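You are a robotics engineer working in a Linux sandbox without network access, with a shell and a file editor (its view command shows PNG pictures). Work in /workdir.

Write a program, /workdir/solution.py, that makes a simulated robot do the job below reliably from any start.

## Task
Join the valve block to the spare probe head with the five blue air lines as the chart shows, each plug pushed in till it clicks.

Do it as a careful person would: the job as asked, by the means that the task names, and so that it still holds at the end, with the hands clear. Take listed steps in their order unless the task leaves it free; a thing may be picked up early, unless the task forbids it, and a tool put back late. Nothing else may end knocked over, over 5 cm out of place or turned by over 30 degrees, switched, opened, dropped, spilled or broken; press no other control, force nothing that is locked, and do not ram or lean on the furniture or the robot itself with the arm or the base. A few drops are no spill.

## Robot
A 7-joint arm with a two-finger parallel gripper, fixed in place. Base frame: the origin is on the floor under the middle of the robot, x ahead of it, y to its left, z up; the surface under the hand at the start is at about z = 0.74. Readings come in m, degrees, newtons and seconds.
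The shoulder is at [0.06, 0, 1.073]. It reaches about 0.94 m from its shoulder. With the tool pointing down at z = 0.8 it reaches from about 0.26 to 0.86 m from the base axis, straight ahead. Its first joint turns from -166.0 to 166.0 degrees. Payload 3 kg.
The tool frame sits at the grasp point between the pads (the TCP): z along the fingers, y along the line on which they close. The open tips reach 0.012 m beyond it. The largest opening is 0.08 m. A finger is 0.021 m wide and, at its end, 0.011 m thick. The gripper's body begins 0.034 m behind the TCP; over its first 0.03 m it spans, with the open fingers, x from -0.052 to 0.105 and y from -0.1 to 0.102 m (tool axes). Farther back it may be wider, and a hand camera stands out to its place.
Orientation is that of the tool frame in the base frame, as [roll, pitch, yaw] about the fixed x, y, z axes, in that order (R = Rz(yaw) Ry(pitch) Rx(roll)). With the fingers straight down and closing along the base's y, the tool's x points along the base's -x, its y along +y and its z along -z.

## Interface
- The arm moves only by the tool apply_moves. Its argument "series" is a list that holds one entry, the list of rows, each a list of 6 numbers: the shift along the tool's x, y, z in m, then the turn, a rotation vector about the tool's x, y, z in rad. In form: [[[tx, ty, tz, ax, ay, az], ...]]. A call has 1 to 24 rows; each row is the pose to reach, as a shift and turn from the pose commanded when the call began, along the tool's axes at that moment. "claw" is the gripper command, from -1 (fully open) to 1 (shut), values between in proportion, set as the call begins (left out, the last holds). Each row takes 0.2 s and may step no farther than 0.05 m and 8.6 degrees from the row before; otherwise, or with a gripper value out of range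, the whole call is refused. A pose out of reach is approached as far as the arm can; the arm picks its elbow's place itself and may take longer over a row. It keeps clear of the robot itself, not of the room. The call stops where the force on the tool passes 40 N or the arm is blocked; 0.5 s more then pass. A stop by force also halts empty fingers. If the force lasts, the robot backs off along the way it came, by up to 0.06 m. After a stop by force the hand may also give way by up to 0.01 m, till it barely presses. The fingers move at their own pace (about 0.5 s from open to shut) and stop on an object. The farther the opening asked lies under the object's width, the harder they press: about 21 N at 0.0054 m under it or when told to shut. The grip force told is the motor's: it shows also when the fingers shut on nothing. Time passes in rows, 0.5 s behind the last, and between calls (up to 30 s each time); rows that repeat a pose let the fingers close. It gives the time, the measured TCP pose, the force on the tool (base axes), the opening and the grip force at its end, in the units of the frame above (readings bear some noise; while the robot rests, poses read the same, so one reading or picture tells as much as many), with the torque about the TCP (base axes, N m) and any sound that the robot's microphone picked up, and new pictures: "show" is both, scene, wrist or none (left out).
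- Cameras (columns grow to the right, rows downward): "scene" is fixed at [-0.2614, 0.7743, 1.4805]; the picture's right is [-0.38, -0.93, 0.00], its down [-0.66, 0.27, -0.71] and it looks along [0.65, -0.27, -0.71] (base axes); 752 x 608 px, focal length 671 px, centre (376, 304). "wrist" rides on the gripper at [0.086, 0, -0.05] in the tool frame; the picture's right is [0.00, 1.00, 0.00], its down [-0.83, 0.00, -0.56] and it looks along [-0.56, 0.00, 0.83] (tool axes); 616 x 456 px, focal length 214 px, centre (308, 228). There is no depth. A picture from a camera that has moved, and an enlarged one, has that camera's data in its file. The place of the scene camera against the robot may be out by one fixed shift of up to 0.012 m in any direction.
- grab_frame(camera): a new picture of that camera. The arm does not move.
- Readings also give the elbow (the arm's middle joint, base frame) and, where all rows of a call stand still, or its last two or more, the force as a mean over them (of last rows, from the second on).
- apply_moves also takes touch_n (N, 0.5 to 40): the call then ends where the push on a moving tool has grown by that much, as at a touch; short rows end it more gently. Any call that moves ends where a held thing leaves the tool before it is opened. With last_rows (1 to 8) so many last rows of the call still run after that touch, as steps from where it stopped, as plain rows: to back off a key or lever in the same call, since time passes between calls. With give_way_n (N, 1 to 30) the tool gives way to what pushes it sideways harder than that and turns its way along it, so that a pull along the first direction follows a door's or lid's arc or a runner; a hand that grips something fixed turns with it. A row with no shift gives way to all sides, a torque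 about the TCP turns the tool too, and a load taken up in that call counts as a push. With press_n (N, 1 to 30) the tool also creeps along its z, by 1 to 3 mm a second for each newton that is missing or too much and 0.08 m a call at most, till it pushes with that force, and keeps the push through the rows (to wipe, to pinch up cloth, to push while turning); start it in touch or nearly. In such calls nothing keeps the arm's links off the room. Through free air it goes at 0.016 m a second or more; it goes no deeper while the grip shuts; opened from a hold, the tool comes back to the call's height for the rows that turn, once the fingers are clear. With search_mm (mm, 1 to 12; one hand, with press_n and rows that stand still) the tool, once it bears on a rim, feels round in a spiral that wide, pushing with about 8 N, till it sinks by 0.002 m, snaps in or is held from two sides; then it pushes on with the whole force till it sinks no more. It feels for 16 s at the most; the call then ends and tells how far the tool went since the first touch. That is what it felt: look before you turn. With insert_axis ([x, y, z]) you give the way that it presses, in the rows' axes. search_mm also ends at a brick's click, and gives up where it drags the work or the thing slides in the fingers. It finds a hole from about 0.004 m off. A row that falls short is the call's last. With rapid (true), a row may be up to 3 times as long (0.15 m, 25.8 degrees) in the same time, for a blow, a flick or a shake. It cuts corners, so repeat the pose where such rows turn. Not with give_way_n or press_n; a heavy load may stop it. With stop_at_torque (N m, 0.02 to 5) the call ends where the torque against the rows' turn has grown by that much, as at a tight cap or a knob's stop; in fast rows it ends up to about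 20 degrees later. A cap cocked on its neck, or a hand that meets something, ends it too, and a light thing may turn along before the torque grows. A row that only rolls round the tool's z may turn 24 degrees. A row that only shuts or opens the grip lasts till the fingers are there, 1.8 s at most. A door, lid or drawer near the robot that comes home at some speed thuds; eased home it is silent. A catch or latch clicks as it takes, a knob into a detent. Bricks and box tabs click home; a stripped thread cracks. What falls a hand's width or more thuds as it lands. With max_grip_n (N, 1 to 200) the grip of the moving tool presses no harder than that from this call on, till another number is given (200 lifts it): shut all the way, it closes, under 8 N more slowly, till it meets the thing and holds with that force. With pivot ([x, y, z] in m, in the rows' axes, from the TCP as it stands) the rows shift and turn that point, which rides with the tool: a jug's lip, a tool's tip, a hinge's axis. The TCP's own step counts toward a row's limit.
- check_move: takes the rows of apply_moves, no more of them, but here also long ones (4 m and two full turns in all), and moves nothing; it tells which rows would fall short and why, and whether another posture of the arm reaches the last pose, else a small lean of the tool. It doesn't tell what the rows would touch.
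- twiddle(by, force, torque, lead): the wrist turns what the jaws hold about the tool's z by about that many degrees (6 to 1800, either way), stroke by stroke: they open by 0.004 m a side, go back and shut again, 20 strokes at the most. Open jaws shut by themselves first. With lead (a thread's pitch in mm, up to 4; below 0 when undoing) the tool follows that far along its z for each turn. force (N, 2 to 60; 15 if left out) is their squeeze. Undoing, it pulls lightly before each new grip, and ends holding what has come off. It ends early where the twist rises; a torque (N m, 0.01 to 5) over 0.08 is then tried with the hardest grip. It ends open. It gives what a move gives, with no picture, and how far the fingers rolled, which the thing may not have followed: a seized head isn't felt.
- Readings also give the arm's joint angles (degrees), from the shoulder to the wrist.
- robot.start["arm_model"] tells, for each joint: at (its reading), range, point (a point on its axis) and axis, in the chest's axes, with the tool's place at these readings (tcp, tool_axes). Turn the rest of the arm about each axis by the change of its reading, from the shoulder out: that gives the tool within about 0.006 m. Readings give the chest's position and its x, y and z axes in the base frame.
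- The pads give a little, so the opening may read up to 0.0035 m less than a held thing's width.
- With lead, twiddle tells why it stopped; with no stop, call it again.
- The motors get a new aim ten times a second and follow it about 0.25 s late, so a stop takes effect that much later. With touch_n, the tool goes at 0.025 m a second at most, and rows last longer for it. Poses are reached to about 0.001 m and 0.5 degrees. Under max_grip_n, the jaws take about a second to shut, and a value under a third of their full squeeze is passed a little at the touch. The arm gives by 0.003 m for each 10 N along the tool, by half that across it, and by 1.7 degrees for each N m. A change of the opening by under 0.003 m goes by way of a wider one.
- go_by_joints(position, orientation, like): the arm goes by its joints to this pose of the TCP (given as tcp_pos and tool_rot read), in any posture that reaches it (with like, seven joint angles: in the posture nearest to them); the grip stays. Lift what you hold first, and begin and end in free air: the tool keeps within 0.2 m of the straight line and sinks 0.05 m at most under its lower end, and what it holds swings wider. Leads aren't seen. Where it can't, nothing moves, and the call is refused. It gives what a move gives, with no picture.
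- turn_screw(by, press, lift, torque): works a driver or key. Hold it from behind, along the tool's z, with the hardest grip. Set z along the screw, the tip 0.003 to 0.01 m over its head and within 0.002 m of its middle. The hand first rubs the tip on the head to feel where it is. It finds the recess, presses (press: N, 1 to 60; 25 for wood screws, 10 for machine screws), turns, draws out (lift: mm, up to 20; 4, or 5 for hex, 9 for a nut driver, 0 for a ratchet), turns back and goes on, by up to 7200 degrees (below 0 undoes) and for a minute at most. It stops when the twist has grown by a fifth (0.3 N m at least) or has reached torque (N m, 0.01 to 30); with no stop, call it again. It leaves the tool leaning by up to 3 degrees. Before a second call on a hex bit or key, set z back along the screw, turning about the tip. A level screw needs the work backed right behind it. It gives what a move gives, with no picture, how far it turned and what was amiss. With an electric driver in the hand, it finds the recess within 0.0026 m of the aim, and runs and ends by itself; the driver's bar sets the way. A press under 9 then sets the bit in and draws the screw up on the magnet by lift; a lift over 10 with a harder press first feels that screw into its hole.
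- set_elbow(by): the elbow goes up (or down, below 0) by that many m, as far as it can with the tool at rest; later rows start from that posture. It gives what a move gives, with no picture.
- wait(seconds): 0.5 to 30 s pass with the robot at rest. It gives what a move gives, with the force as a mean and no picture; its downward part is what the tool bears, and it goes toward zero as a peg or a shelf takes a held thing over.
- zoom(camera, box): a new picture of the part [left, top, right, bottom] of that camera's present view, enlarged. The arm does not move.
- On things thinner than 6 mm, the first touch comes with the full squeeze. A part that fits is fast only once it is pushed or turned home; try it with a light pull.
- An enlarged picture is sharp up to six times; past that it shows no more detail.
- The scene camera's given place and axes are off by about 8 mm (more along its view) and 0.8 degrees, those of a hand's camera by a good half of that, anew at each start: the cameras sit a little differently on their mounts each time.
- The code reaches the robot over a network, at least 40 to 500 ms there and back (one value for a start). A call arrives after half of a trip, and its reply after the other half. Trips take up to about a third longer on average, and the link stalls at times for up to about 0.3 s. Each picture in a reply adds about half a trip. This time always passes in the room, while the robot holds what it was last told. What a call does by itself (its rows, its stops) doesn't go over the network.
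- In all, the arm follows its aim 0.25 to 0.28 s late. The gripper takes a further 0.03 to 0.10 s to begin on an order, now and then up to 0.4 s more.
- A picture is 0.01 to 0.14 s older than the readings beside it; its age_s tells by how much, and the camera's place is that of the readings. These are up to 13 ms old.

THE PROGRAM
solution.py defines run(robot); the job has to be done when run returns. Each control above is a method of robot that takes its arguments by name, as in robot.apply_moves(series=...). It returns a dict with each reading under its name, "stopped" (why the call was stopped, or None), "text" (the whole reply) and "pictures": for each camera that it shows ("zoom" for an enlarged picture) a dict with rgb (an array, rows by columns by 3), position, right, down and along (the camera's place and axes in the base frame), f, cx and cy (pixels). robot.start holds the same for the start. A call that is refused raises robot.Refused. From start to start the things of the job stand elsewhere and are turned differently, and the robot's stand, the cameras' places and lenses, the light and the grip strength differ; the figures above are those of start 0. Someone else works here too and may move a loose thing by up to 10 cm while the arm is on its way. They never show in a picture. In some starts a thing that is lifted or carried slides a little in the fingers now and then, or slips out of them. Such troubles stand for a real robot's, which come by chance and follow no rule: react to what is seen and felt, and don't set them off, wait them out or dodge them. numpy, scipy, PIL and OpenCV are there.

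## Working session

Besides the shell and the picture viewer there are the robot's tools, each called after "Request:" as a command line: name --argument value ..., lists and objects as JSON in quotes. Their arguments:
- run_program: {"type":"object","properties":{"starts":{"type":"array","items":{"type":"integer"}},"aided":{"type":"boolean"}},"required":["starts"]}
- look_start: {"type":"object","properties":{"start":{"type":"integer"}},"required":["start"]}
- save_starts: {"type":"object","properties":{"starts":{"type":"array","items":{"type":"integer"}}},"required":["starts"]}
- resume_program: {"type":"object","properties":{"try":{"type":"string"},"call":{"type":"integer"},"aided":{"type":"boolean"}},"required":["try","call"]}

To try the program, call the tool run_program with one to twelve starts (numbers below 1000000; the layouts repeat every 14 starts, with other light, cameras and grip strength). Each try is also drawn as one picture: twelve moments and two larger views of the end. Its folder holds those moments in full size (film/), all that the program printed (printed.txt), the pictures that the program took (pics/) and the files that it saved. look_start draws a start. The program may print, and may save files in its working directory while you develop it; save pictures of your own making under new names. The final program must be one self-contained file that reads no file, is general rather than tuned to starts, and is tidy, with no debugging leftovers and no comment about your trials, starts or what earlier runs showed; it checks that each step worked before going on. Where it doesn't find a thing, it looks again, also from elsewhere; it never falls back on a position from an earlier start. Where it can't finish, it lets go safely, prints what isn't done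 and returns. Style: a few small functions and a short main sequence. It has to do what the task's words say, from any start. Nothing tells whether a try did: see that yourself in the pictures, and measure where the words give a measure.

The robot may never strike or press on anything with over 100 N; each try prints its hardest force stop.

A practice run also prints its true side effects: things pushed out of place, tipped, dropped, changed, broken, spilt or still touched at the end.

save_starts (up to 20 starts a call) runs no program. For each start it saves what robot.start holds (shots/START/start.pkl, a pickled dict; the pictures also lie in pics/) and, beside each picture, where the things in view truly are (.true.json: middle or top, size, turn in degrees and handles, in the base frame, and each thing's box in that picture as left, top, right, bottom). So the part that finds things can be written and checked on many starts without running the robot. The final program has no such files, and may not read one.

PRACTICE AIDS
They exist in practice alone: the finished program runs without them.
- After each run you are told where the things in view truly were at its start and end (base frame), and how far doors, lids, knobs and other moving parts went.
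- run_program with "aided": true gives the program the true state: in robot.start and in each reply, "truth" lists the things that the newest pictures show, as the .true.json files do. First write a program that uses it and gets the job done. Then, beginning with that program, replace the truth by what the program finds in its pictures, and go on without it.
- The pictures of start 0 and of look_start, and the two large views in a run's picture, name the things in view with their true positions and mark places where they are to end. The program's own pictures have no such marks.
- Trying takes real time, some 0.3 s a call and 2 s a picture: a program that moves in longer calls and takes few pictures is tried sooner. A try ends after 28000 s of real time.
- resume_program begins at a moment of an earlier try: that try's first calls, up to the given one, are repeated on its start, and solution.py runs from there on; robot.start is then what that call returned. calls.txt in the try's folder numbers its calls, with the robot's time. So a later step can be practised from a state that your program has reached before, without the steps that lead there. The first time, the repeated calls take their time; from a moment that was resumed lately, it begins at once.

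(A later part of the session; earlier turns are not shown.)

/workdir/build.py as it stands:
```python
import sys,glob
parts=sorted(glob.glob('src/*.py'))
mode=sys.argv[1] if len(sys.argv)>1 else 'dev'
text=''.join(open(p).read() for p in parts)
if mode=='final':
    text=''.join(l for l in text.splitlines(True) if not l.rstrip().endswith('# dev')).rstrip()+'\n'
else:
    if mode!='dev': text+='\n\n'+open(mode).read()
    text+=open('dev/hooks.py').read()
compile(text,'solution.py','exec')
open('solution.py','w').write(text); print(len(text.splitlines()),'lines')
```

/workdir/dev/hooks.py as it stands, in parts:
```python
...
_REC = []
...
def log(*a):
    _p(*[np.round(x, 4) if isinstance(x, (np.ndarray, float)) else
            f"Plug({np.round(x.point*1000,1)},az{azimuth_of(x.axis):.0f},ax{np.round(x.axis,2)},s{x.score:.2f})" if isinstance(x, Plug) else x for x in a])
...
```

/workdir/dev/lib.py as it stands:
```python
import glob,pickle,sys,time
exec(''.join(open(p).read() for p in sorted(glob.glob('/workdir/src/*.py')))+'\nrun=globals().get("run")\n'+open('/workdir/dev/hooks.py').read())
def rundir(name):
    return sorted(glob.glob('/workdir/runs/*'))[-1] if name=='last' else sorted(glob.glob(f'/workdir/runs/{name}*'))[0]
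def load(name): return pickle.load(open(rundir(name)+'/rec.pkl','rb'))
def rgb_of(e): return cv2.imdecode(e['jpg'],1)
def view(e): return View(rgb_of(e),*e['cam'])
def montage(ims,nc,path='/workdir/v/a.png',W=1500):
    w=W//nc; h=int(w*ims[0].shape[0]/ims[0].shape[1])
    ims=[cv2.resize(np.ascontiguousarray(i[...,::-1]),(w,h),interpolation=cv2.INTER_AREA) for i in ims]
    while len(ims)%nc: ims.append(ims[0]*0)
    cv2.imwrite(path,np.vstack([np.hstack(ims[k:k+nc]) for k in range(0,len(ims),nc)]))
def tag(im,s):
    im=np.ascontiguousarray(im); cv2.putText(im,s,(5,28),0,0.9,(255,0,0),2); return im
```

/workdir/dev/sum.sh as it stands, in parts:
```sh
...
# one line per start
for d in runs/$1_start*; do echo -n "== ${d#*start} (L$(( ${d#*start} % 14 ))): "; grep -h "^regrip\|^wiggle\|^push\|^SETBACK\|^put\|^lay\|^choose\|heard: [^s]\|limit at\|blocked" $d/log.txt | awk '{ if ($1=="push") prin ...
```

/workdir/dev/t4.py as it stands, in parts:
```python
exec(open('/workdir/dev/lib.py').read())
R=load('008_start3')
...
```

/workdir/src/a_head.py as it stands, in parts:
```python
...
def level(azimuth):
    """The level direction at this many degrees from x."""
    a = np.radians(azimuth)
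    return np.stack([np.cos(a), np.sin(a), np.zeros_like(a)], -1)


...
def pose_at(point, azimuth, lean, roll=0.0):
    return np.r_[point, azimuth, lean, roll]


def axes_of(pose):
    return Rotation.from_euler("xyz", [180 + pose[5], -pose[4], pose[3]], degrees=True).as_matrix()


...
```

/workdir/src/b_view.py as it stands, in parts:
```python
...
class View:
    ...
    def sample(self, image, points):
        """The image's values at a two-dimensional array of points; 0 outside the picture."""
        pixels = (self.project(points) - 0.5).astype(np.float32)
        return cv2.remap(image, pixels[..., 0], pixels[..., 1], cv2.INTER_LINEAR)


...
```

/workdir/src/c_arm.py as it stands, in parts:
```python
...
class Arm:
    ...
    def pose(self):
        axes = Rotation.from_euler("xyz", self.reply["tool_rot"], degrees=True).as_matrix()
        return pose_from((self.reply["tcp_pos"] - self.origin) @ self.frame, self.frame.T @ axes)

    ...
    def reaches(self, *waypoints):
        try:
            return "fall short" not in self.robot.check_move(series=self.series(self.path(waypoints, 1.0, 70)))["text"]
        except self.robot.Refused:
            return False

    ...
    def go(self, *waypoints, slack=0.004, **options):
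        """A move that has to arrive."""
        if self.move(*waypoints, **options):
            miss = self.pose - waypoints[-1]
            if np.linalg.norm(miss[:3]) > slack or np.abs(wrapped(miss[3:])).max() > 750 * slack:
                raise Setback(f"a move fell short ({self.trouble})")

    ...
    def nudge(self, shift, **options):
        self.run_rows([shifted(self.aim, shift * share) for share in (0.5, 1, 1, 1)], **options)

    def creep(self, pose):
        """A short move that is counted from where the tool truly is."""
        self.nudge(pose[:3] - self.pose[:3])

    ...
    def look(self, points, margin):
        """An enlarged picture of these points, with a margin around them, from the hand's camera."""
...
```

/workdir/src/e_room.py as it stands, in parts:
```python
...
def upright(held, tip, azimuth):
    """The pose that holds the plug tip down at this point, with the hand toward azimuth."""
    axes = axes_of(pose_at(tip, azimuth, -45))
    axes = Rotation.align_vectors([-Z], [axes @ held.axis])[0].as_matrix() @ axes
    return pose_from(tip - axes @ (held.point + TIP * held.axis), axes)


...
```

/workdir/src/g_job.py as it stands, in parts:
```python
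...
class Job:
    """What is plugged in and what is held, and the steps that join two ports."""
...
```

View /workdir/v/a.png

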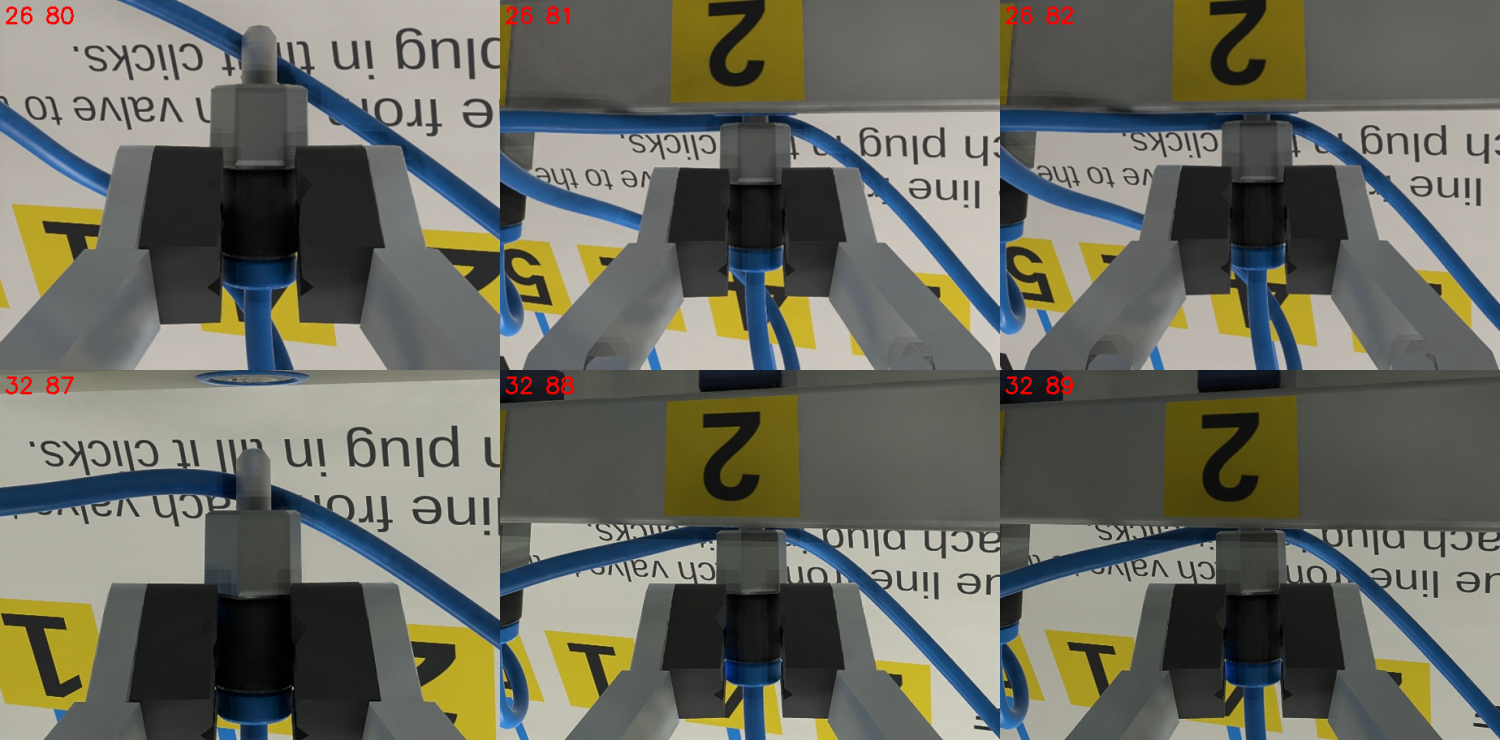

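```bash
cd /workdir && cat > /tmp/t38.py <<'EOF'
exec(open('/workdir/dev/lib.py').read())
import re
out=[]
for d in sorted(glob.glob('runs/01[35]_start*')+glob.glob('runs/025_start*')):
    L=open(d+'/log.txt').read().splitlines(); R=pickle.load(open(d+'/rec.pkl','rb'))
    for i,l in enumerate(L):
        m=re.match(r'held \(along (\S+) up (\S+) y \S+ pitch (\S+) s \S+ slide (\S+)',l)
        if not m: continue
        j=next((k for k in range(i,min(i+25,len(L))) if L[k].startswith('push')),None)
        if j is None: continue
        k=int(re.search(r'pic (\d+)',L[i-1])[1]); e=R[k]; v=view(e); pose=e['pose']; A=axes_of(pose)
        al,up,pi,sl=map(float,m.groups())
        pt=pose[:3]+A@np.array([(al+up)/1414,0,(al-up)/1414]); ax=A@np.array([np.sin(np.radians(45+pi)),0,np.cos(np.radians(45+pi))]); pt=pt+sl/1000*ax
        s=np.arange(0.016,0.042,0.001)
        sides=[np.min([v.sample(v.blue,(pt+s[:,None]*ax+w*off*A[:,1])[None])[0] for off in (0.0045,0.0055)],0) for w in (-1,1)]
        sc=min(x[:16].max() for x in sides); sc2=min(x[:23].max() for x in sides)
        p=L[j].split(); F=max(float(re.search(r'F \[\s*(\S+)\s+(\S+)\s+([-\d.]+)',L[q])[3]) for q in range(i,j) if 'push_home]' in L[q])
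        if sc2>0.3 or (F>15) or (p[5]=='True' and float(p[3])>-9): 
            print(d[5:],k,'probe' if pose[2]>.12 else 'valve',round(pose[0]*1000),'sc %.2f %.2f'%(sc,sc2),'at',[round(s[x.argmax()]*1000) for x in sides],'F',F,p[3],p[5]); out.append(tag(rgb_of(e),d[5:].replace('start','')+f' {k} {F}'))
        
montage(out[:24],6)
EOF
python /tmp/t38.py
```

```text
013_start1 41 valve -4 sc 0.00 0.00 at [16, 16] F 18.7 -10.6 True
013_start1 81 valve -102 sc 0.00 0.00 at [16, 16] F 9.2 -8.8 True
013_start1 88 probe -67 sc 1.00 1.00 at [22, 19] F 10.4 -9.9 True
013_start12 87 probe 60 sc 1.00 1.00 at [26, 21] F 10.4 -9.7 True
013_start12 100 valve -101 sc 0.00 0.00 at [16, 16] F 13.1 -8.1 True
013_start13 45 valve 42 sc 0.00 0.43 at [36, 36] F 10.3 -9.6 True
013_start13 72 probe -132 sc 0.00 0.00 at [16, 16] F 10.4 -8.9 True
013_start13 98 probe 62 sc 1.00 1.00 at [28, 26] F 11.0 -10.2 True
013_start13 118 probe -66 sc 1.00 1.00 at [17, 16] F 9.5 -0.6 False
013_start2 34 probe -2 sc 1.00 1.00 at [26, 21] F 10.0 -9.6 True
013_start2 48 probe 125 sc 0.00 0.83 at [38, 38] F 10.7 -10.1 True
013_start3 98 probe 62 sc 0.00 0.00 at [16, 34] F 17.0 -9.2 True
013_start4 26 probe -4 sc 0.00 0.00 at [16, 16] F 9.7 -8.8 True
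013_start4 104 probe 61 sc 1.00 1.00 at [30, 27] F 24.4 -8.3 False
013_start4 118 probe -67 sc 1.00 1.00 at [24, 21] F 24.3 -9.3 False
013_start7 54 probe 125 sc 0.00 1.00 at [33, 24] F 10.9 -10.1 True
015_start14 118 probe 59 sc 1.00 1.00 at [23, 21] F 25.0 -8.2 False
015_start16 100 valve 94 sc 0.00 0.00 at [16, 16] F 9.1 -8.7 True
015_start19 50 valve 90 sc 0.00 0.00 at [16, 16] F 9.1 -8.8 True
015_start19 65 valve 47 sc 0.00 0.00 at [16, 16] F 15.3 -10.5 True
015_start20 35 probe 126 sc 1.00 1.00 at [21, 19] F 10.6 -9.5 True
015_start20 71 probe 61 sc 1.00 1.00 at [24, 21] F 10.6 -9.2 True
015_start21 77 probe 63 sc 1.00 1.00 at [23, 21] F 10.2 -9.8 True
015_start21 98 probe -66 sc 0.00 1.00 at [34, 33] F 11.5 -9.7 True
015_start22 50 probe -131 sc 0.00 0.00 at [16, 16] F 9.8 -8.6 True
015_start22 92 probe -68 sc 1.00 1.00 at [30, 28] F 22.8 -8.5 True
015_start23 93 probe -66 sc 1.00 1.00 at [17, 16] F 10.6 -9.8 True
015_start24 20 probe -3 sc 0.00 0.00 at [16, 16] F 9.9 -8.7 True
015_start24 35 probe 125 sc 1.00 1.00 at [20, 16] F 10.9 -9.9 True
015_start24 43 valve -3 sc 0.00 0.00 at [16, 16] F 10.2 -8.5 True
015_start24 85 valve -101 sc 0.00 0.00 at [16, 16] F 8.7 -8.4 True
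015_start24 92 probe -67 sc 1.00 1.00 at [18, 16] F 10.1 -9.5 True
015_start25 77 probe 62 sc 0.00 1.00 at [35, 32] F 21.0 -11.9 False
015_start25 86 probe 62 sc 0.00 1.00 at [36, 33] F 20.1 -9.3 False
015_start25 95 probe 61 sc 0.00 1.00 at [35, 32] F 19.0 -12.1 False
015_start25 104 probe 60 sc 0.00 1.00 at [34, 31] F 10.6 -10.4 True
025_start26 20 probe -4 sc 0.00 0.00 at [16, 16] F 9.8 -8.7 True
025_start26 35 probe 126 sc 1.00 1.00 at [20, 16] F 10.3 -9.3 True
025_start26 80 probe -68 sc 1.00 1.00 at [27, 20] F 20.8 -8.7 True
025_start28 94 probe -67 sc 1.00 1.00 at [28, 23] F 10.6 -9.4 True
025_start29 36 probe 127 sc 0.00 0.00 at [16, 16] F 9.8 -8.8 True
025_start29 72 probe 62 sc 0.88 0.88 at [25, 20] F 10.7 -9.8 True
025_start30 36 valve 42 sc 0.00 0.00 at [16, 16] F 10.2 -8.2 True
025_start30 43 probe 125 sc 1.00 1.00 at [17, 16] F 10.5 -10.3 True
025_start30 73 probe 62 sc 1.00 1.00 at [27, 24] F 10.6 -9.2 True
025_start31 92 probe -67 sc 1.00 1.00 at [17, 16] F 11.6 -10.0 True
025_start32 36 probe 125 sc 0.00 1.00 at [34, 25] F 10.8 -9.5 True
025_start32 51 probe -131 sc 0.00 0.00 at [40, 39] F 10.3 -8.6 True
025_start32 66 probe 61 sc 0.00 0.67 at [37, 37] F 10.8 -8.9 True
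025_start32 87 probe -67 sc 1.00 1.00 at [22, 21] F 21.3 -8.5 True
025_start39 32 valve 94 sc 0.90 0.90 at [23, 20] F 10.2 -9.6 True
025_start39 129 probe -66 sc 1.00 1.00 at [23, 20] F 9.2 -8.8 True
```

View /workdir/v/a.png

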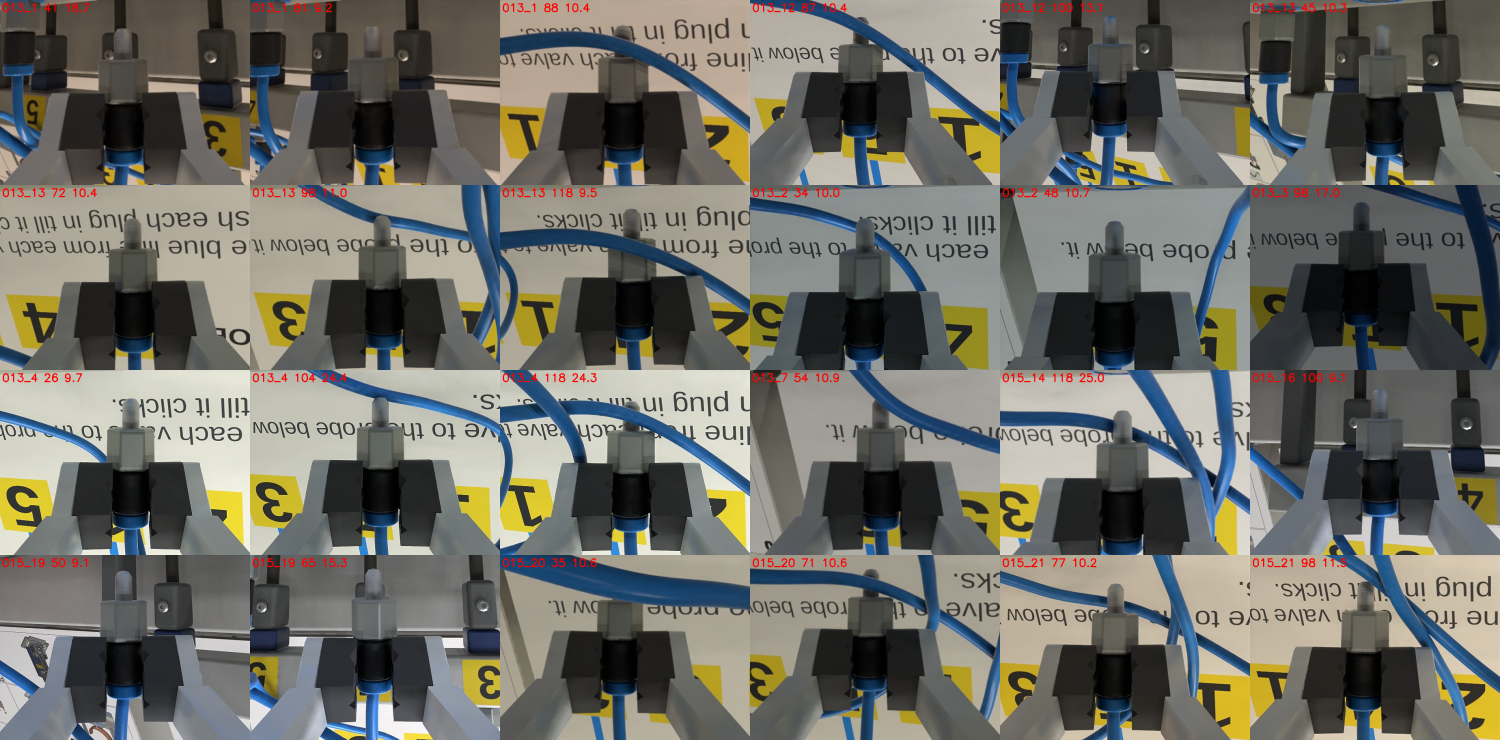

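```bash
cd /workdir && cat > dev/e11.py <<'EOF'
_plug_probe = Job.plug_probe
def plug_probe(self, valve, probe):
    arm, port = self.arm, self.ports[probe]
    between = (port + self.ports[valve]) / 2 * X - 0.1 * Y + 0.2 * Z
    if probe in (6, 8) and probe not in DONE:
        DONE.append(probe)
        for name, azimuth, spots in (("high", -105, [(0.05, 0.06), (0, 0.057)]), ("low", -105, [(0.14, 0.012)]),
                                     ("over", -105, [(0.06, 0.08), (-0.022, 0.08), (-0.022, 0.012)]),
                                     ("az75", -75, [(0.05, 0.06), (0, 0.057)]), ("az135", -135, [(0.05, 0.06), (0, 0.057)])):
            way = [pose_at(between, azimuth, 25)] + [upright(self.held, port + up * Z + out * level(float(azimuth)), azimuth) for out, up in spots + [(0, 0.012)]]
            if not arm.reaches(*way):
                log("variant", name, "unreachable"); continue
            arm.go(*way, step=0.025)
            for h in (0.004, 0.001):
                arm.creep(upright(self.held, port + h * Z, azimuth))
            arm.nudge(-0.003 * Z); arm.nudge(-0.002 * Z)
            arm.look(port + 0.012 * Z, 0.03)
            _REC[-1]["label"] = f"V {name} {probe}"; _REC[-1]["port"] = port
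            log("variant", name, probe, arm.force)
            arm.go(way[-1], step=0.005)
            arm.go(*way[::-1][1:], step=0.025)
    _plug_probe(self, valve, probe)
DONE = []
Job.plug_probe = plug_probe
EOF
python build.py dev/e11.py; sed -n '/^choose.*direct/,$p' runs/025_start39/log.txt | grep -B12 -A5 "^regrip" | grep -v "^signs\|^survey" | sed -E 's/ q \[.*el [0-9.]+//; s/,ax\[[^]]*\]//g' | cut -c1-210
```

```text
1238 lines
choose Plug([ 116.  -164.     6.3],az-110,s0.99) direct 8.1096
  [268 close_look] [  55.7 -139.5  126.4] [-110   30    0] miss 0.5 0.2 F [ 0.5  0.5 -0.2] gap 21.7
  <pic 43 close_look>
  [270 close_look] [ 116.4 -163.1   65.5] [-110   45    0] miss 1.3 0.2 F [ 0.1  0.1 -0.8] gap 21.7
  <pic 44 close_look>
close Plug([ 116.  -163.     6.3],az-110,s1.00) Plug([ 116.  -162.     6.3],az-110,s0.97) Plug([ 115.9 -162.6    6.9],az-110,s1.00) Plug([ 115.1 -162.9    8.4],az-111,s0.86) Plug([ 115.1 -162.9    8.3],az-111,s
  [272 pick_up] [ 116.1 -161.4   38.5] [-111   43    0] miss 0.4 0.4 F [-0.7 -0.8  0.3] gap 21.7
  [274 creep] [ 115.7 -160.5   34.9] [-111   43    0] miss 0.8 0.4 F [ 0.  -0.  -0.1] gap 21.7
  [277 pick_up] [ 115.7 -161.2   16.2] [-111   43    0] miss 0.6 0.2 F [-0.2  1.5  1.4] gap 21.7
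  [279 pick_up] [ 115.7 -160.7   16.1] [-111   43    0] miss 0.9 0.3 F [-0.4  0.5  2.4] gap 13.3
regrip 0.0133
  [280 pick_up] [ 116.1 -161.3   16.3] [-111   43    0] miss 0.7 0.3 F [0.1 0.7 1.3] gap 21.4
  [282 pick_up] [ 116.1 -159.8   16.3] [-111   43    0] miss 0.6 0.2 F [-0.6 -1.4  2.4] gap 21.4
  [283 pick_up] [ 116.6 -159.5   16.5] [-111   43    0] miss 0.7 0.2 F [0.1 0.2 0.9] gap 13.5
  [285 draw] [ 116.1 -159.5   45.6] [-111   43    0] miss 0.5 0.2 F [ 0.6 -0.6 -0.1] gap 13.5
put Plug([  55.4 -163.     6.3],az-131,s1.00) [0.   0.   0.06]
--
choose Plug([  55.  -157.     6.3],az-130,s0.98) direct 7.8183
  [308 close_look] [   6.9 -113.9  127.1] [-130   30    0] miss 1.3 0.2 F [ 0.8  0.4 -0.8] gap 22.1
  <pic 49 close_look>
  [310 close_look] [  56.2 -156.5   68.3] [-130   45    0] miss 2.7 0.4 F [-1.6  0.6  0.4] gap 22.1
  <pic 50 close_look>
close Plug([  55.  -157.     6.3],az-130,s1.00) Plug([  55.  -156.     6.3],az-130,s1.00) Plug([  54.6 -156.6    7.8],az-130,s1.00) Plug([  54.8 -156.7    6.8],az-130,s0.88) Plug([  54.9 -156.7    6.7],az-130,s
  [312 pick_up] [  56.5 -155.2   37.9] [-130   45    0] miss 1.0 0.2 F [-0.7  0.4  0.6] gap 22.1
  [314 creep] [  56.  -154.9   32.2] [-130   45    0] miss 0.2 0.2 F [ 0.3  0.1 -0.1] gap 22.1
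  [317 pick_up] [  56.  -154.4   16.1] [-130   45    0] miss 1.5 0.2 F [-0.1 -0.5  0.1] gap 22.1 stopped in row 13: touch
  [319 pick_up] [  55.9 -154.5   16.1] [-130   45    0] miss 0.1 0.0 F [0.2 0.2 0.3] gap 12.0
regrip 0.012
  [320 pick_up] [  55.9 -154.5   16.1] [-130   45    0] miss 0.1 0.0 F [-0.3 -0.1  0.1] gap 21.8
  [322 pick_up] [  56.7 -153.3   16.2] [-130   45    0] miss 0.7 0.0 F [ 0.  -0.1  0.7] gap 21.8
  [323 pick_up] [  56.7 -153.3   16.2] [-130   45    0] miss 0.6 0.0 F [ 0.3 -0.   0.1] gap 13.7
  [325 draw] [  57.9 -153.1   45.7] [-130   45    0] miss 0.9 0.0 F [-0.4 -0.3 -0.6] gap 13.7
put Plug([  77.2 -179.     6.3],az-121,s1.00) [0.   0.   0.06]
```

Request:
run_program --starts '[27,40,42,43,45,46,47,48,49,50]'

```text
start 27: the program ran to its end; ended at 1358 s after 729 calls; force stops 0; side effects: none; picture: runs/032_start27/film.png
truly, at the start (base frame, m): blue air line middle [0.017, 0.456, 0.743]; air line plug middle [-0.101, 0.576, 0.746], turned 138.0 degrees; air line plug middle [0.131, 0.331, 0.746], turned 129.0 degrees; blue air line middle [0.049, 0.5, 0.743]; air line plug middle [-0.079, 0.611, 0.746], turned 136.0 degrees; air line plug middle [0.172, 0.384, 0.746], turned 130.0 degrees; blue air line middle [0.02, 0.586, 0.743]; air line plug middle [-0.1, 0.705, 0.746], turned 132.0 degrees; air line plug middle [0.136, 0.463, 0.746], turned 127.0 degrees; blue air line middle [0.15, 0.555, 0.743]; air line plug middle [0.021, 0.662, 0.746], turned 127.0 degrees; air line plug middle [0.275, 0.442, 0.746], turned 114.0 degrees; blue air line middle [0.036, 0.599, 0.746]; air line plug middle [0.007, 0.746, 0.746], turned 134.0 degrees; air line plug middle [-0.041, 0.464, 0.746], turned -135.0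 degrees
truly, at the end (base frame, m): blue air line middle [0.21, 0.715, 0.875]; air line plug middle [0.271, 0.67, 0.861], turned 42.0 degrees; air line plug middle [0.124, 0.682, 0.786], turned -161.0 degrees; blue air line middle [0.27, 0.651, 0.857]; air line plug middle [0.226, 0.58, 0.787], turned 13.0 degrees; air line plug middle [0.226, 0.715, 0.862], turned -93.0 degrees; blue air line middle [0.268, 0.659, 0.872]; air line plug middle [0.192, 0.614, 0.785], turned 14.0 degrees; air line plug middle [0.316, 0.625, 0.861], turned -91.0 degrees; blue air line middle [0.135, 0.783, 0.876]; air line plug middle [0.18, 0.761, 0.862], turned 76.0 degrees; air line plug middle [0.09, 0.716, 0.785], turned -168.0 degrees; blue air line middle [0.144, 0.709, 0.837]; air line plug middle [0.135, 0.806, 0.862], turned 60.0 degrees; air line plug middle [0.158, 0.648, 0.785], turned 149.0 degrees; spring retainer middle [-0.18, 0.689, 0.757], turned -45.0 degrees
All five lines are joined.
real time 2057

start 40: the program ran to its end; ended at 908 s after 536 calls; force stops 1, the hardest at 40 N; side effects: none; picture: runs/032_start40/film.png
truly, at the start (base frame, m): blue air line middle [0.198, 0.378, 0.743]; air line plug middle [0.076, 0.494, 0.746], turned 139.0 degrees; air line plug middle [0.313, 0.254, 0.746], turned 134.0 degrees; blue air line middle [0.146, 0.457, 0.743]; air line plug middle [0.009, 0.553, 0.746], turned 131.0 degrees; air line plug middle [0.273, 0.347, 0.746], turned 129.0 degrees; blue air line middle [0.172, 0.574, 0.744]; air line plug middle [0.093, 0.722, 0.746], turned 107.0 degrees; air line plug middle [0.245, 0.424, 0.746], turned 153.0 degrees; blue air line middle [0.254, 0.432, 0.744]; air line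 plug middle [0.15, 0.562, 0.747], turned -42.0 degrees; air line plug middle [0.334, 0.284, 0.746], turned 105.0 degrees; blue air line middle [0.187, 0.551, 0.743]; air line plug middle [0.04, 0.634, 0.746], turned 146.0 degrees; air line plug middle [0.333, 0.467, 0.746], turned 134.0 degrees; bearing shell middle [0.358, 0.222, 0.75], turned -45.0 degrees
truly, at the end (base frame, m): blue air line middle [0.404, 0.591, 0.875]; air line plug middle [0.333, 0.543, 0.785], turned 27.0 degrees; air line plug middle [0.457, 0.554, 0.861], turned -150.0 degrees; blue air line middle [0.399, 0.561, 0.864]; air line plug middle [0.367, 0.51, 0.786], turned -7.0 degrees; air line plug middle [0.367, 0.645, 0.862], turned -93.0 degrees; blue air line middle [0.312, 0.68, 0.868]; air line plug middle [0.321, 0.69, 0.862], turned -32.0 degrees; air line plug middle [0.231, 0.645, 0.787], turned -45.0 degrees; blue air line middle [0.296, 0.64, 0.852]; air line plug middle [0.277, 0.735, 0.862], turned 88.0 degrees; air line plug middle [0.3, 0.578, 0.785], turned -177.0 degrees; blue air line middle [0.351, 0.59, 0.849]; air line plug middle [0.265, 0.611, 0.786], turned 5.0 degrees; air line plug middle [0.412, 0.6, 0.862], turned -82.0 degrees; spring retainer middle [-0.038, 0.618, 0.757], turned -45.0 degrees
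All five lines are joined.
real time 1549

start 42: the program ran to its end; ended at 1309 s after 708 calls; force stops 0; side effects: none; picture: runs/032_start42/film.png
truly, at the start (base frame, m): blue air line middle [0.216, 0.482, 0.743]; air line plug middle [0.096, 0.601, 0.746], turned 132.0 degrees; air line plug middle [0.33, 0.358, 0.746], turned 126.0 degrees; blue air line middle [0.285, 0.466, 0.743]; air line plug middle [0.179, 0.598, 0.746], turned 126.0 degrees; air line plug middle [0.385, 0.331, 0.746], turned 120.0 degrees; blue air line middle [0.234, 0.566, 0.743]; air line plug middle [0.12, 0.69, 0.746], turned 130.0 degrees; air line plug middle [0.345, 0.438, 0.746], turned 124.0 degrees; blue air line middle [0.275, 0.612, 0.743]; air line plug middle [0.152, 0.728, 0.746], turned 134.0 degrees; air line plug middle [0.393, 0.492, 0.746], turned 128.0 degrees; blue air line middle [0.295, 0.654, 0.743]; air line plug middle [0.168, 0.765, 0.746], turned 136.0 degrees; air line plug middle [0.418, 0.539, 0.746], turned 130.0 degrees; spring retainer middle [0.033, 0.689, 0.757], turned -45.0 degrees
truly, at the end (base frame, m): blue air line middle [0.383, 0.716, 0.859]; air line plug middle [0.347, 0.806, 0.862], turned 84.0 degrees; air line plug middle [0.37, 0.648, 0.785], turned -172.0 degrees; blue air line middle [0.479, 0.661, 0.854]; air line plug middle [0.438, 0.715, 0.861], turned 61.0 degrees; air line plug middle [0.438, 0.58, 0.785], turned -162.0 degrees; blue air line middle [0.47, 0.658, 0.891]; air line plug middle [0.528, 0.625, 0.862], turned 81.0 degrees; air line plug middle [0.404, 0.615, 0.788], turned -162.0 degrees; blue air line middle [0.409, 0.712, 0.886]; air line plug middle [0.483, 0.67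, 0.862], turned 89.0 degrees; air line plug middle [0.336, 0.682, 0.786], turned -165.0 degrees; blue air line middle [0.363, 0.768, 0.878]; air line plug middle [0.302, 0.716, 0.785], turned 13.0 degrees; air line plug middle [0.392, 0.761, 0.862], turned 0.0 degrees; spring retainer middle [0.033, 0.689, 0.757], turned -45.0 degrees
Line A-2: the plug did not click.
All five lines are joined.
real time 2316

start 43: the program ran to its end; ended at 962 s after 533 calls; force stops 0; side effects: none; picture: runs/032_start43/film.png
truly, at the start (base frame, m): blue air line middle [0.052, 0.526, 0.743]; air line plug middle [-0.068, 0.644, 0.746], turned 133.0 degrees; air line plug middle [0.169, 0.404, 0.746], turned 127.0 degrees; blue air line middle [0.112, 0.51, 0.743]; air line plug middle [-0.005, 0.632, 0.746], turned 131.0 degrees; air line plug middle [0.225, 0.384, 0.746], turned 125.0 degrees; blue air line middle [0.135, 0.551, 0.743]; air line plug middle [0.014, 0.669, 0.746], turned 133.0 degrees; air line plug middle [0.252, 0.429, 0.746], turned 127.0 degrees; blue air line middle [0.126, 0.643, 0.743]; air line plug middle [0.031, 0.782, 0.746], turned 121.0 degrees; air line plug middle [0.216, 0.5, 0.746], turned 116.0 degrees; blue air line middle [0.2, 0.619, 0.743]; air line plug middle [0.079, 0.737, 0.746], turned 132.0 degrees; air line plug middle [0.316, 0.496, 0.746], turned 127.0 degrees; bearing shell middle [0.287, 0.292, 0.75], turned -45.0 degrees
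truly, at the end (base frame, m): blue air line middle [0.354, 0.647, 0.87]; air line plug middle [0.387, 0.625, 0.863], turned 85.0 degrees; air line plug middle [0.263, 0.614, 0.786], turned -180.0 degrees; blue air line middle [0.329, 0.675, 0.856]; air line plug middle [0.297, 0.715, 0.862], turned 85.0 degrees; air line plug middle [0.296, 0.58, 0.786], turned -166.0 degrees; blue air line middle [0.241, 0.711, 0.856]; air line plug middle [0.206, 0.805, 0.862], turned 92.0 degrees; air line plug middle [0.229, 0.648, 0.785], turned -167.0 degrees; blue air line middle [0.282, 0.705, 0.882]; air line plug middle [0.341, 0.67, 0.861], turned 88.0 degrees; air line plug middle [0.195, 0.682, 0.786], turned -169.0 degrees; blue air line middle [0.2, 0.781, 0.882]; air line plug middle [0.251, 0.761, 0.862], turned 90.0 degrees; air line plug middle [0.161, 0.716, 0.787], turned -168.0 degrees; spring retainer middle [-0.109, 0.689, 0.757], turned -45.0 degrees
All five lines are joined.
real time 1539

start 45: the program ran to its end; ended at 1336 s after 723 calls; force stops 0; side effects: none; picture: runs/032_start45/film.png
truly, at the start (base frame, m): blue air line middle [0.356, 0.266, 0.743]; air line plug middle [0.353, 0.435, 0.746], turned 90.0 degrees; air line plug middle [0.356, 0.097, 0.746], turned 85.0 degrees; blue air line middle [0.319, 0.174, 0.743]; air line plug middle [0.319, 0.343, 0.746], turned 87.0 degrees; air line plug middle [0.313, 0.005, 0.746], turned 81.0 degrees; blue air line middle [0.448, 0.136, 0.762]; air line plug middle [0.574, 0.224, 0.753], turned 167.0 degrees; air line plug middle [0.369, -0.002, 0.746], turned 39.0 degrees; blue air line middle [0.418, 0.19, 0.743]; air line plug middle [0.411, 0.359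, 0.746], turned 90.0 degrees; air line plug middle [0.42, 0.021, 0.746], turned 85.0 degrees; blue air line middle [0.44, 0.258, 0.743]; air line plug middle [0.431, 0.426, 0.746], turned 90.0 degrees; air line plug middle [0.443, 0.089, 0.746], turned 84.0 degrees; air line chart middle [0.777, 0.197, 0.953], turned -90.0 degrees
truly, at the end (base frame, m): blue air line middle [0.587, 0.144, 0.864]; air line plug middle [0.52, 0.148, 0.786], turned 96.0 degrees; air line plug middle [0.615, 0.069, 0.861], turned -74.0 degrees; blue air line middle [0.57, 0.239, 0.846]; air line plug middle [0.615, 0.325, 0.861], turned 45.0 degrees; air line plug middle [0.52, 0.197, 0.785], turned 149.0 degrees; blue air line middle [0.599, 0.118, 0.853]; air line plug middle [0.615, 0.197, 0.861], turned 25.0 degrees; air line plug middle [0.52, 0.101, 0.786], turned 148.0 degrees; blue air line middle [0.578, 0.176, 0.854]; air line plug middle [0.615, 0.132, 0.862], turned 49.0 degrees; air line plug middle [0.52, 0.245, 0.785], turned 148.0 degrees; blue air line middle [0.604, 0.282, 0.877]; air line plug middle [0.52, 0.293, 0.786], turned -33.0 degrees; air line plug middle [0.615, 0.261, 0.861], turned -130.0 degrees; spring retainer middle [0.31, 0.464, 0.757], turned -90.0 degrees
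Line E-3: the plug is unclear from close by.
Line E-3: the plug is unclear from close by.
All five lines are joined.
real time 2135

start 46: the program ran to its end; ended at 1555 s after 777 calls; force stops 1, the hardest at 40 N; side effects: none; picture: runs/032_start46/film.png
truly, at the start (base frame, m): blue air line middle [0.153, 0.475, 0.743]; air line plug middle [0.032, 0.593, 0.746], turned 133.0 degrees; air line plug middle [0.27, 0.353, 0.746], turned 127.0 degrees; blue air line middle [0.207, 0.475, 0.743]; air line plug middle [0.081, 0.588, 0.746], turned 135.0 degrees; air line plug middle [0.328, 0.357, 0.746], turned 129.0 degrees; blue air line middle [0.22, 0.52, 0.743]; air line plug middle [0.097, 0.636, 0.746], turned 134.0 degrees; air line plug middle [0.339, 0.4, 0.746], turned 128.0 degrees; blue air line middle [0.271, 0.519, 0.743]; air line plug middle [0.148, 0.634, 0.746], turned 134.0 degrees; air line plug middle [0.39, 0.399, 0.746], turned 128.0 degrees; blue air line middle [0.228, 0.583, 0.743]; air line plug middle [0.096, 0.687, 0.746], turned 139.0 degrees; air line plug middle [0.357, 0.473, 0.746], turned 133.0 degrees; rod cap middle [0.447, 0.296, 0.754], turned -45.0 degrees
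truly, at the end (base frame, m): blue air line middle [0.329, 0.737, 0.876]; air line plug middle [0.356, 0.725, 0.864], turned 153.0 degrees; air line plug middle [0.267, 0.681, 0.785], turned 127.0 degrees; blue air line middle [0.442, 0.601, 0.857]; air line plug middle [0.403, 0.545, 0.786], turned 5.0 degrees; air line plug middle [0.402, 0.68, 0.861], turned -94.0 degrees; blue air line middle [0.362, 0.688, 0.851]; air line plug middle [0.312, 0.77, 0.861], turned 86.0 degrees; air line plug middle [0.335, 0.613, 0.786], turned -160.0 degrees; blue air line middle [0.451, 0.609, 0.882]; air line plug middle [0.368, 0.578, 0.785], turned 13.0 degrees; air line plug middle [0.492, 0.589, 0.862], turned -89.0 degrees; blue air line middle [0.39, 0.673, 0.879]; air line plug middle [0.301, 0.647, 0.786], turned 10.0 degrees; air line plug middle [0.448, 0.635, 0.862], turned -88.0 degrees; spring retainer middle [-0.003, 0.653, 0.757], turned -45.0 degrees
Line D-5: the plug did not click.
All five lines are joined.
real time 2655

start 47: the program ran to its end; ended at 1164 s after 552 calls; force stops 0; side effects: none; picture: runs/032_start47/film.png
truly, at the start (base frame, m): blue air line middle [0.066, 0.501, 0.743]; air line plug middle [-0.037, 0.633, 0.746], turned 132.0 degrees; air line plug middle [0.156, 0.361, 0.746], turned 124.0 degrees; blue air line middle [0.133, 0.407, 0.744]; air line plug middle [0.024, 0.535, 0.747], turned -12.0 degrees; air line plug middle [0.242, 0.279, 0.746], turned 88.0 degrees; blue air line middle [0.132, 0.48, 0.743]; air line plug middle [0.01, 0.598, 0.746], turned 133.0 degrees; air line plug middle [0.249, 0.359, 0.746], turned 123.0 degrees; blue air line middle [0.192, 0.467, 0.743];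 air line plug middle [0.069, 0.583, 0.746], turned 134.0 degrees; air line plug middle [0.31, 0.347, 0.746], turned 128.0 degrees; blue air line middle [0.248, 0.521, 0.743]; air line plug middle [0.116, 0.627, 0.746], turned 143.0 degrees; air line plug middle [0.38, 0.415, 0.746], turned 143.0 degrees; air line chart middle [0.403, 0.767, 0.953], turned -44.0 degrees
truly, at the end (base frame, m): blue air line middle [0.331, 0.586, 0.89]; air line plug middle [0.386, 0.555, 0.862], turned 87.0 degrees; air line plug middle [0.263, 0.544, 0.787], turned -179.0 degrees; blue air line middle [0.32, 0.609, 0.855]; air line plug middle [0.296, 0.644, 0.861], turned 90.0 degrees; air line plug middle [0.297, 0.51, 0.785], turned -155.0 degrees; blue air line middle [0.24, 0.643, 0.865]; air line plug middle [0.229, 0.578, 0.786], turned 18.0 degrees; air line plug middle [0.205, 0.735, 0.861], turned -93.0 degrees; blue air line middle [0.267, 0.64, 0.886]; air line plug middle [0.342, 0.6, 0.863], turned 78.0 degrees; air line plug middle [0.195, 0.611, 0.785], turned -165.0 degrees; blue air line middle [0.202, 0.711, 0.878]; air line plug middle [0.251, 0.69, 0.861], turned 95.0 degrees; air line plug middle [0.161, 0.645, 0.785], turned -178.0 degrees; spring retainer middle [-0.109, 0.618, 0.757], turned -45.0 degrees
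All five lines are joined.
real time 1887

start 48: the program ran to its end; ended at 1173 s after 656 calls; force stops 0; side effects: none; picture: runs/032_start48/film.png
truly, at the start (base frame, m): blue air line middle [0.056, 0.447, 0.743]; air line plug middle [-0.064, 0.566, 0.746], turned 132.0 degrees; air line plug middle [0.171, 0.324, 0.746], turned 127.0 degrees; blue air line middle [0.116, 0.453, 0.743]; air line plug middle [-0.004, 0.572, 0.746], turned 132.0 degrees; air line plug middle [0.232, 0.331, 0.746], turned 127.0 degrees; blue air line middle [0.15, 0.492, 0.743]; air line plug middle [0.017, 0.596, 0.746], turned 138.0 degrees; air line plug middle [0.279, 0.384, 0.746], turned 131.0 degrees; blue air line middle [0.093, 0.576, 0.743]; air line plug middle [-0.027, 0.695, 0.746], turned 133.0 degrees; air line plug middle [0.207, 0.452, 0.746], turned 124.0 degrees; blue air line middle [0.123, 0.608, 0.743]; air line plug middle [0.013, 0.736, 0.746], turned 128.0 degrees; air line plug middle [0.229, 0.477, 0.746], turned 122.0 degrees; rod cap middle [0.305, 0.296, 0.754], turned -45.0 degrees
truly, at the end (base frame, m): blue air line middle [0.289, 0.592, 0.859]; air line plug middle [0.261, 0.68, 0.862], turned 84.0 degrees; air line plug middle [0.261, 0.545, 0.785], turned -170.0 degrees; blue air line middle [0.276, 0.617, 0.892]; air line plug middle [0.227, 0.579, 0.786], turned 14.0 degrees; air line plug middle [0.351, 0.589, 0.862], turned -26.0 degrees; blue air line middle [0.206, 0.681, 0.858]; air line plug middle [0.194, 0.613, 0.786], turned 2.0 degrees; air line plug middle [0.171, 0.77, 0.862], turned -89.0 degrees; blue air line middle [0.243, 0.671, 0.887]; air line plug middle [0.16, 0.647, 0.786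], turned 14.0 degrees; air line plug middle [0.306, 0.635, 0.861], turned -90.0 degrees; blue air line middle [0.166, 0.745, 0.88]; air line plug middle [0.215, 0.725, 0.862], turned 90.0 degrees; air line plug middle [0.125, 0.681, 0.785], turned -170.0 degrees; spring retainer middle [-0.144, 0.653, 0.757], turned -45.0 degrees
Line D-5: the line's far end is not in view.
All five lines are joined.
real time 1999

start 49: the program ran to its end; ended at 1556 s after 800 calls; force stops 1, the hardest at 40 N; side effects: none; picture: runs/032_start49/film.png
truly, at the start (base frame, m): blue air line middle [0.136, 0.428, 0.743]; air line plug middle [0.016, 0.548, 0.746], turned 132.0 degrees; air line plug middle [0.251, 0.305, 0.746], turned 127.0 degrees; blue air line middle [0.228, 0.423, 0.744]; air line plug middle [0.105, 0.536, 0.746], turned 3.0 degrees; air line plug middle [0.358, 0.315, 0.746], turned 103.0 degrees; blue air line middle [0.159, 0.498, 0.744]; air line plug middle [0.029, 0.605, 0.746], turned 122.0 degrees; air line plug middle [0.291, 0.4, 0.747], turned -24.0 degrees; blue air line middle [0.241, 0.499, 0.743]; air line plug middle [0.12, 0.617, 0.746], turned 132.0 degrees; air line plug middle [0.357, 0.377, 0.746], turned 127.0 degrees; blue air line middle [0.244, 0.559, 0.743]; air line plug middle [0.131, 0.684, 0.746], turned 129.0 degrees; air line plug middle [0.353, 0.43, 0.746], turned 123.0 degrees; spring retainer middle [-0.038, 0.618, 0.757], turned -45.0 degrees
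truly, at the end (base frame, m): blue air line middle [0.389, 0.551, 0.837]; air line plug middle [0.457, 0.555, 0.862], turned 145.0 degrees; air line plug middle [0.334, 0.543, 0.787], turned -35.0 degrees; blue air line middle [0.329, 0.668, 0.851]; air line plug middle [0.277, 0.735, 0.862], turned 81.0 degrees; air line plug middle [0.299, 0.577, 0.785], turned -173.0 degrees; blue air line middle [0.406, 0.571, 0.851]; air line plug middle [0.367, 0.51, 0.785], turned 9.0 degrees; air line plug middle [0.367, 0.644, 0.861], turned -91.0 degrees; blue air line middle [0.348, 0.647, 0.876]; air line plug middle [0.412, 0.599, 0.862], turned 75.0 degrees; air line plug middle [0.266, 0.611, 0.785], turned -167.0 degrees; blue air line middle [0.279, 0.71, 0.881]; air line plug middle [0.322, 0.69, 0.862], turned 84.0 degrees; air line plug middle [0.232, 0.645, 0.786], turned -171.0 degrees; spring retainer middle [-0.038, 0.618, 0.757], turned -45.0 degrees
Line D-5: no place for the far end is in reach.
All five lines are joined.
real time 2604

start 50: the program ran to its end; ended at 1525 s after 836 calls; force stops 2, the hardest at 40 N; side effects: none; picture: runs/032_start50/film.png
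truly, at the start (base frame, m): blue air line middle [0.112, 0.369, 0.743]; air line plug middle [-0.007, 0.489, 0.746], turned 132.0 degrees; air line plug middle [0.226, 0.245, 0.746], turned 126.0 degrees; blue air line middle [0.116, 0.445, 0.743]; air line plug middle [-0.008, 0.559, 0.746], turned 134.0 degrees; air line plug middle [0.236, 0.326, 0.746], turned 129.0 degrees; blue air line middle [0.132, 0.48, 0.743]; air line plug middle [0.01, 0.598, 0.746], turned 132.0 degrees; air line plug middle [0.249, 0.359, 0.746], turned 123.0 degrees; blue air line middle [0.169, 0.507, 0.743]; air line plug middle [0.05, 0.627, 0.746], turned 132.0 degrees; air line plug middle [0.283, 0.383, 0.746], turned 126.0 degrees; blue air line middle [0.142, 0.564, 0.743]; air line plug middle [0.015, 0.676, 0.746], turned 135.0 degrees; air line plug middle [0.264, 0.447, 0.746], turned 130.0 degrees; connecting rod middle [0.448, 0.369, 0.75], turned -45.0 degrees
truly, at the end (base frame, m): blue air line middle [0.231, 0.64, 0.845]; air line plug middle [0.206, 0.735, 0.862], turned 89.0 degrees; air line plug middle [0.229, 0.578, 0.785], turned -169.0 degrees; blue air line middle [0.333, 0.569, 0.842]; air line plug middle [0.297, 0.51, 0.785], turned 27.0 degrees; air line plug middle [0.296, 0.644, 0.861], turned -86.0 degrees; blue air line middle [0.329, 0.558, 0.837]; air line plug middle [0.386, 0.554, 0.862], turned 140.0 degrees; air line plug middle [0.262, 0.543, 0.786], turned -34.0 degrees; blue air line middle [0.281, 0.606, 0.849]; air line plug middle [0.341, 0.599, 0.861], turned 95.0 degrees; air line plug middle [0.195, 0.612, 0.786], turned -162.0 degrees; blue air line middle [0.233, 0.696, 0.873]; air line plug middle [0.161, 0.645, 0.785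], turned 10.0 degrees; air line plug middle [0.251, 0.69, 0.861], turned -104.0 degrees; spring retainer middle [-0.109, 0.618, 0.757], turned -45.0 degrees
Line B-4: the plug does not sit between the pads.
Line B-4: the line's far end is not in view.
Line B-4: the line's far end is not in view.
Line B-4: the line's far end is not in view.
All five lines are joined.
real time 2678
```

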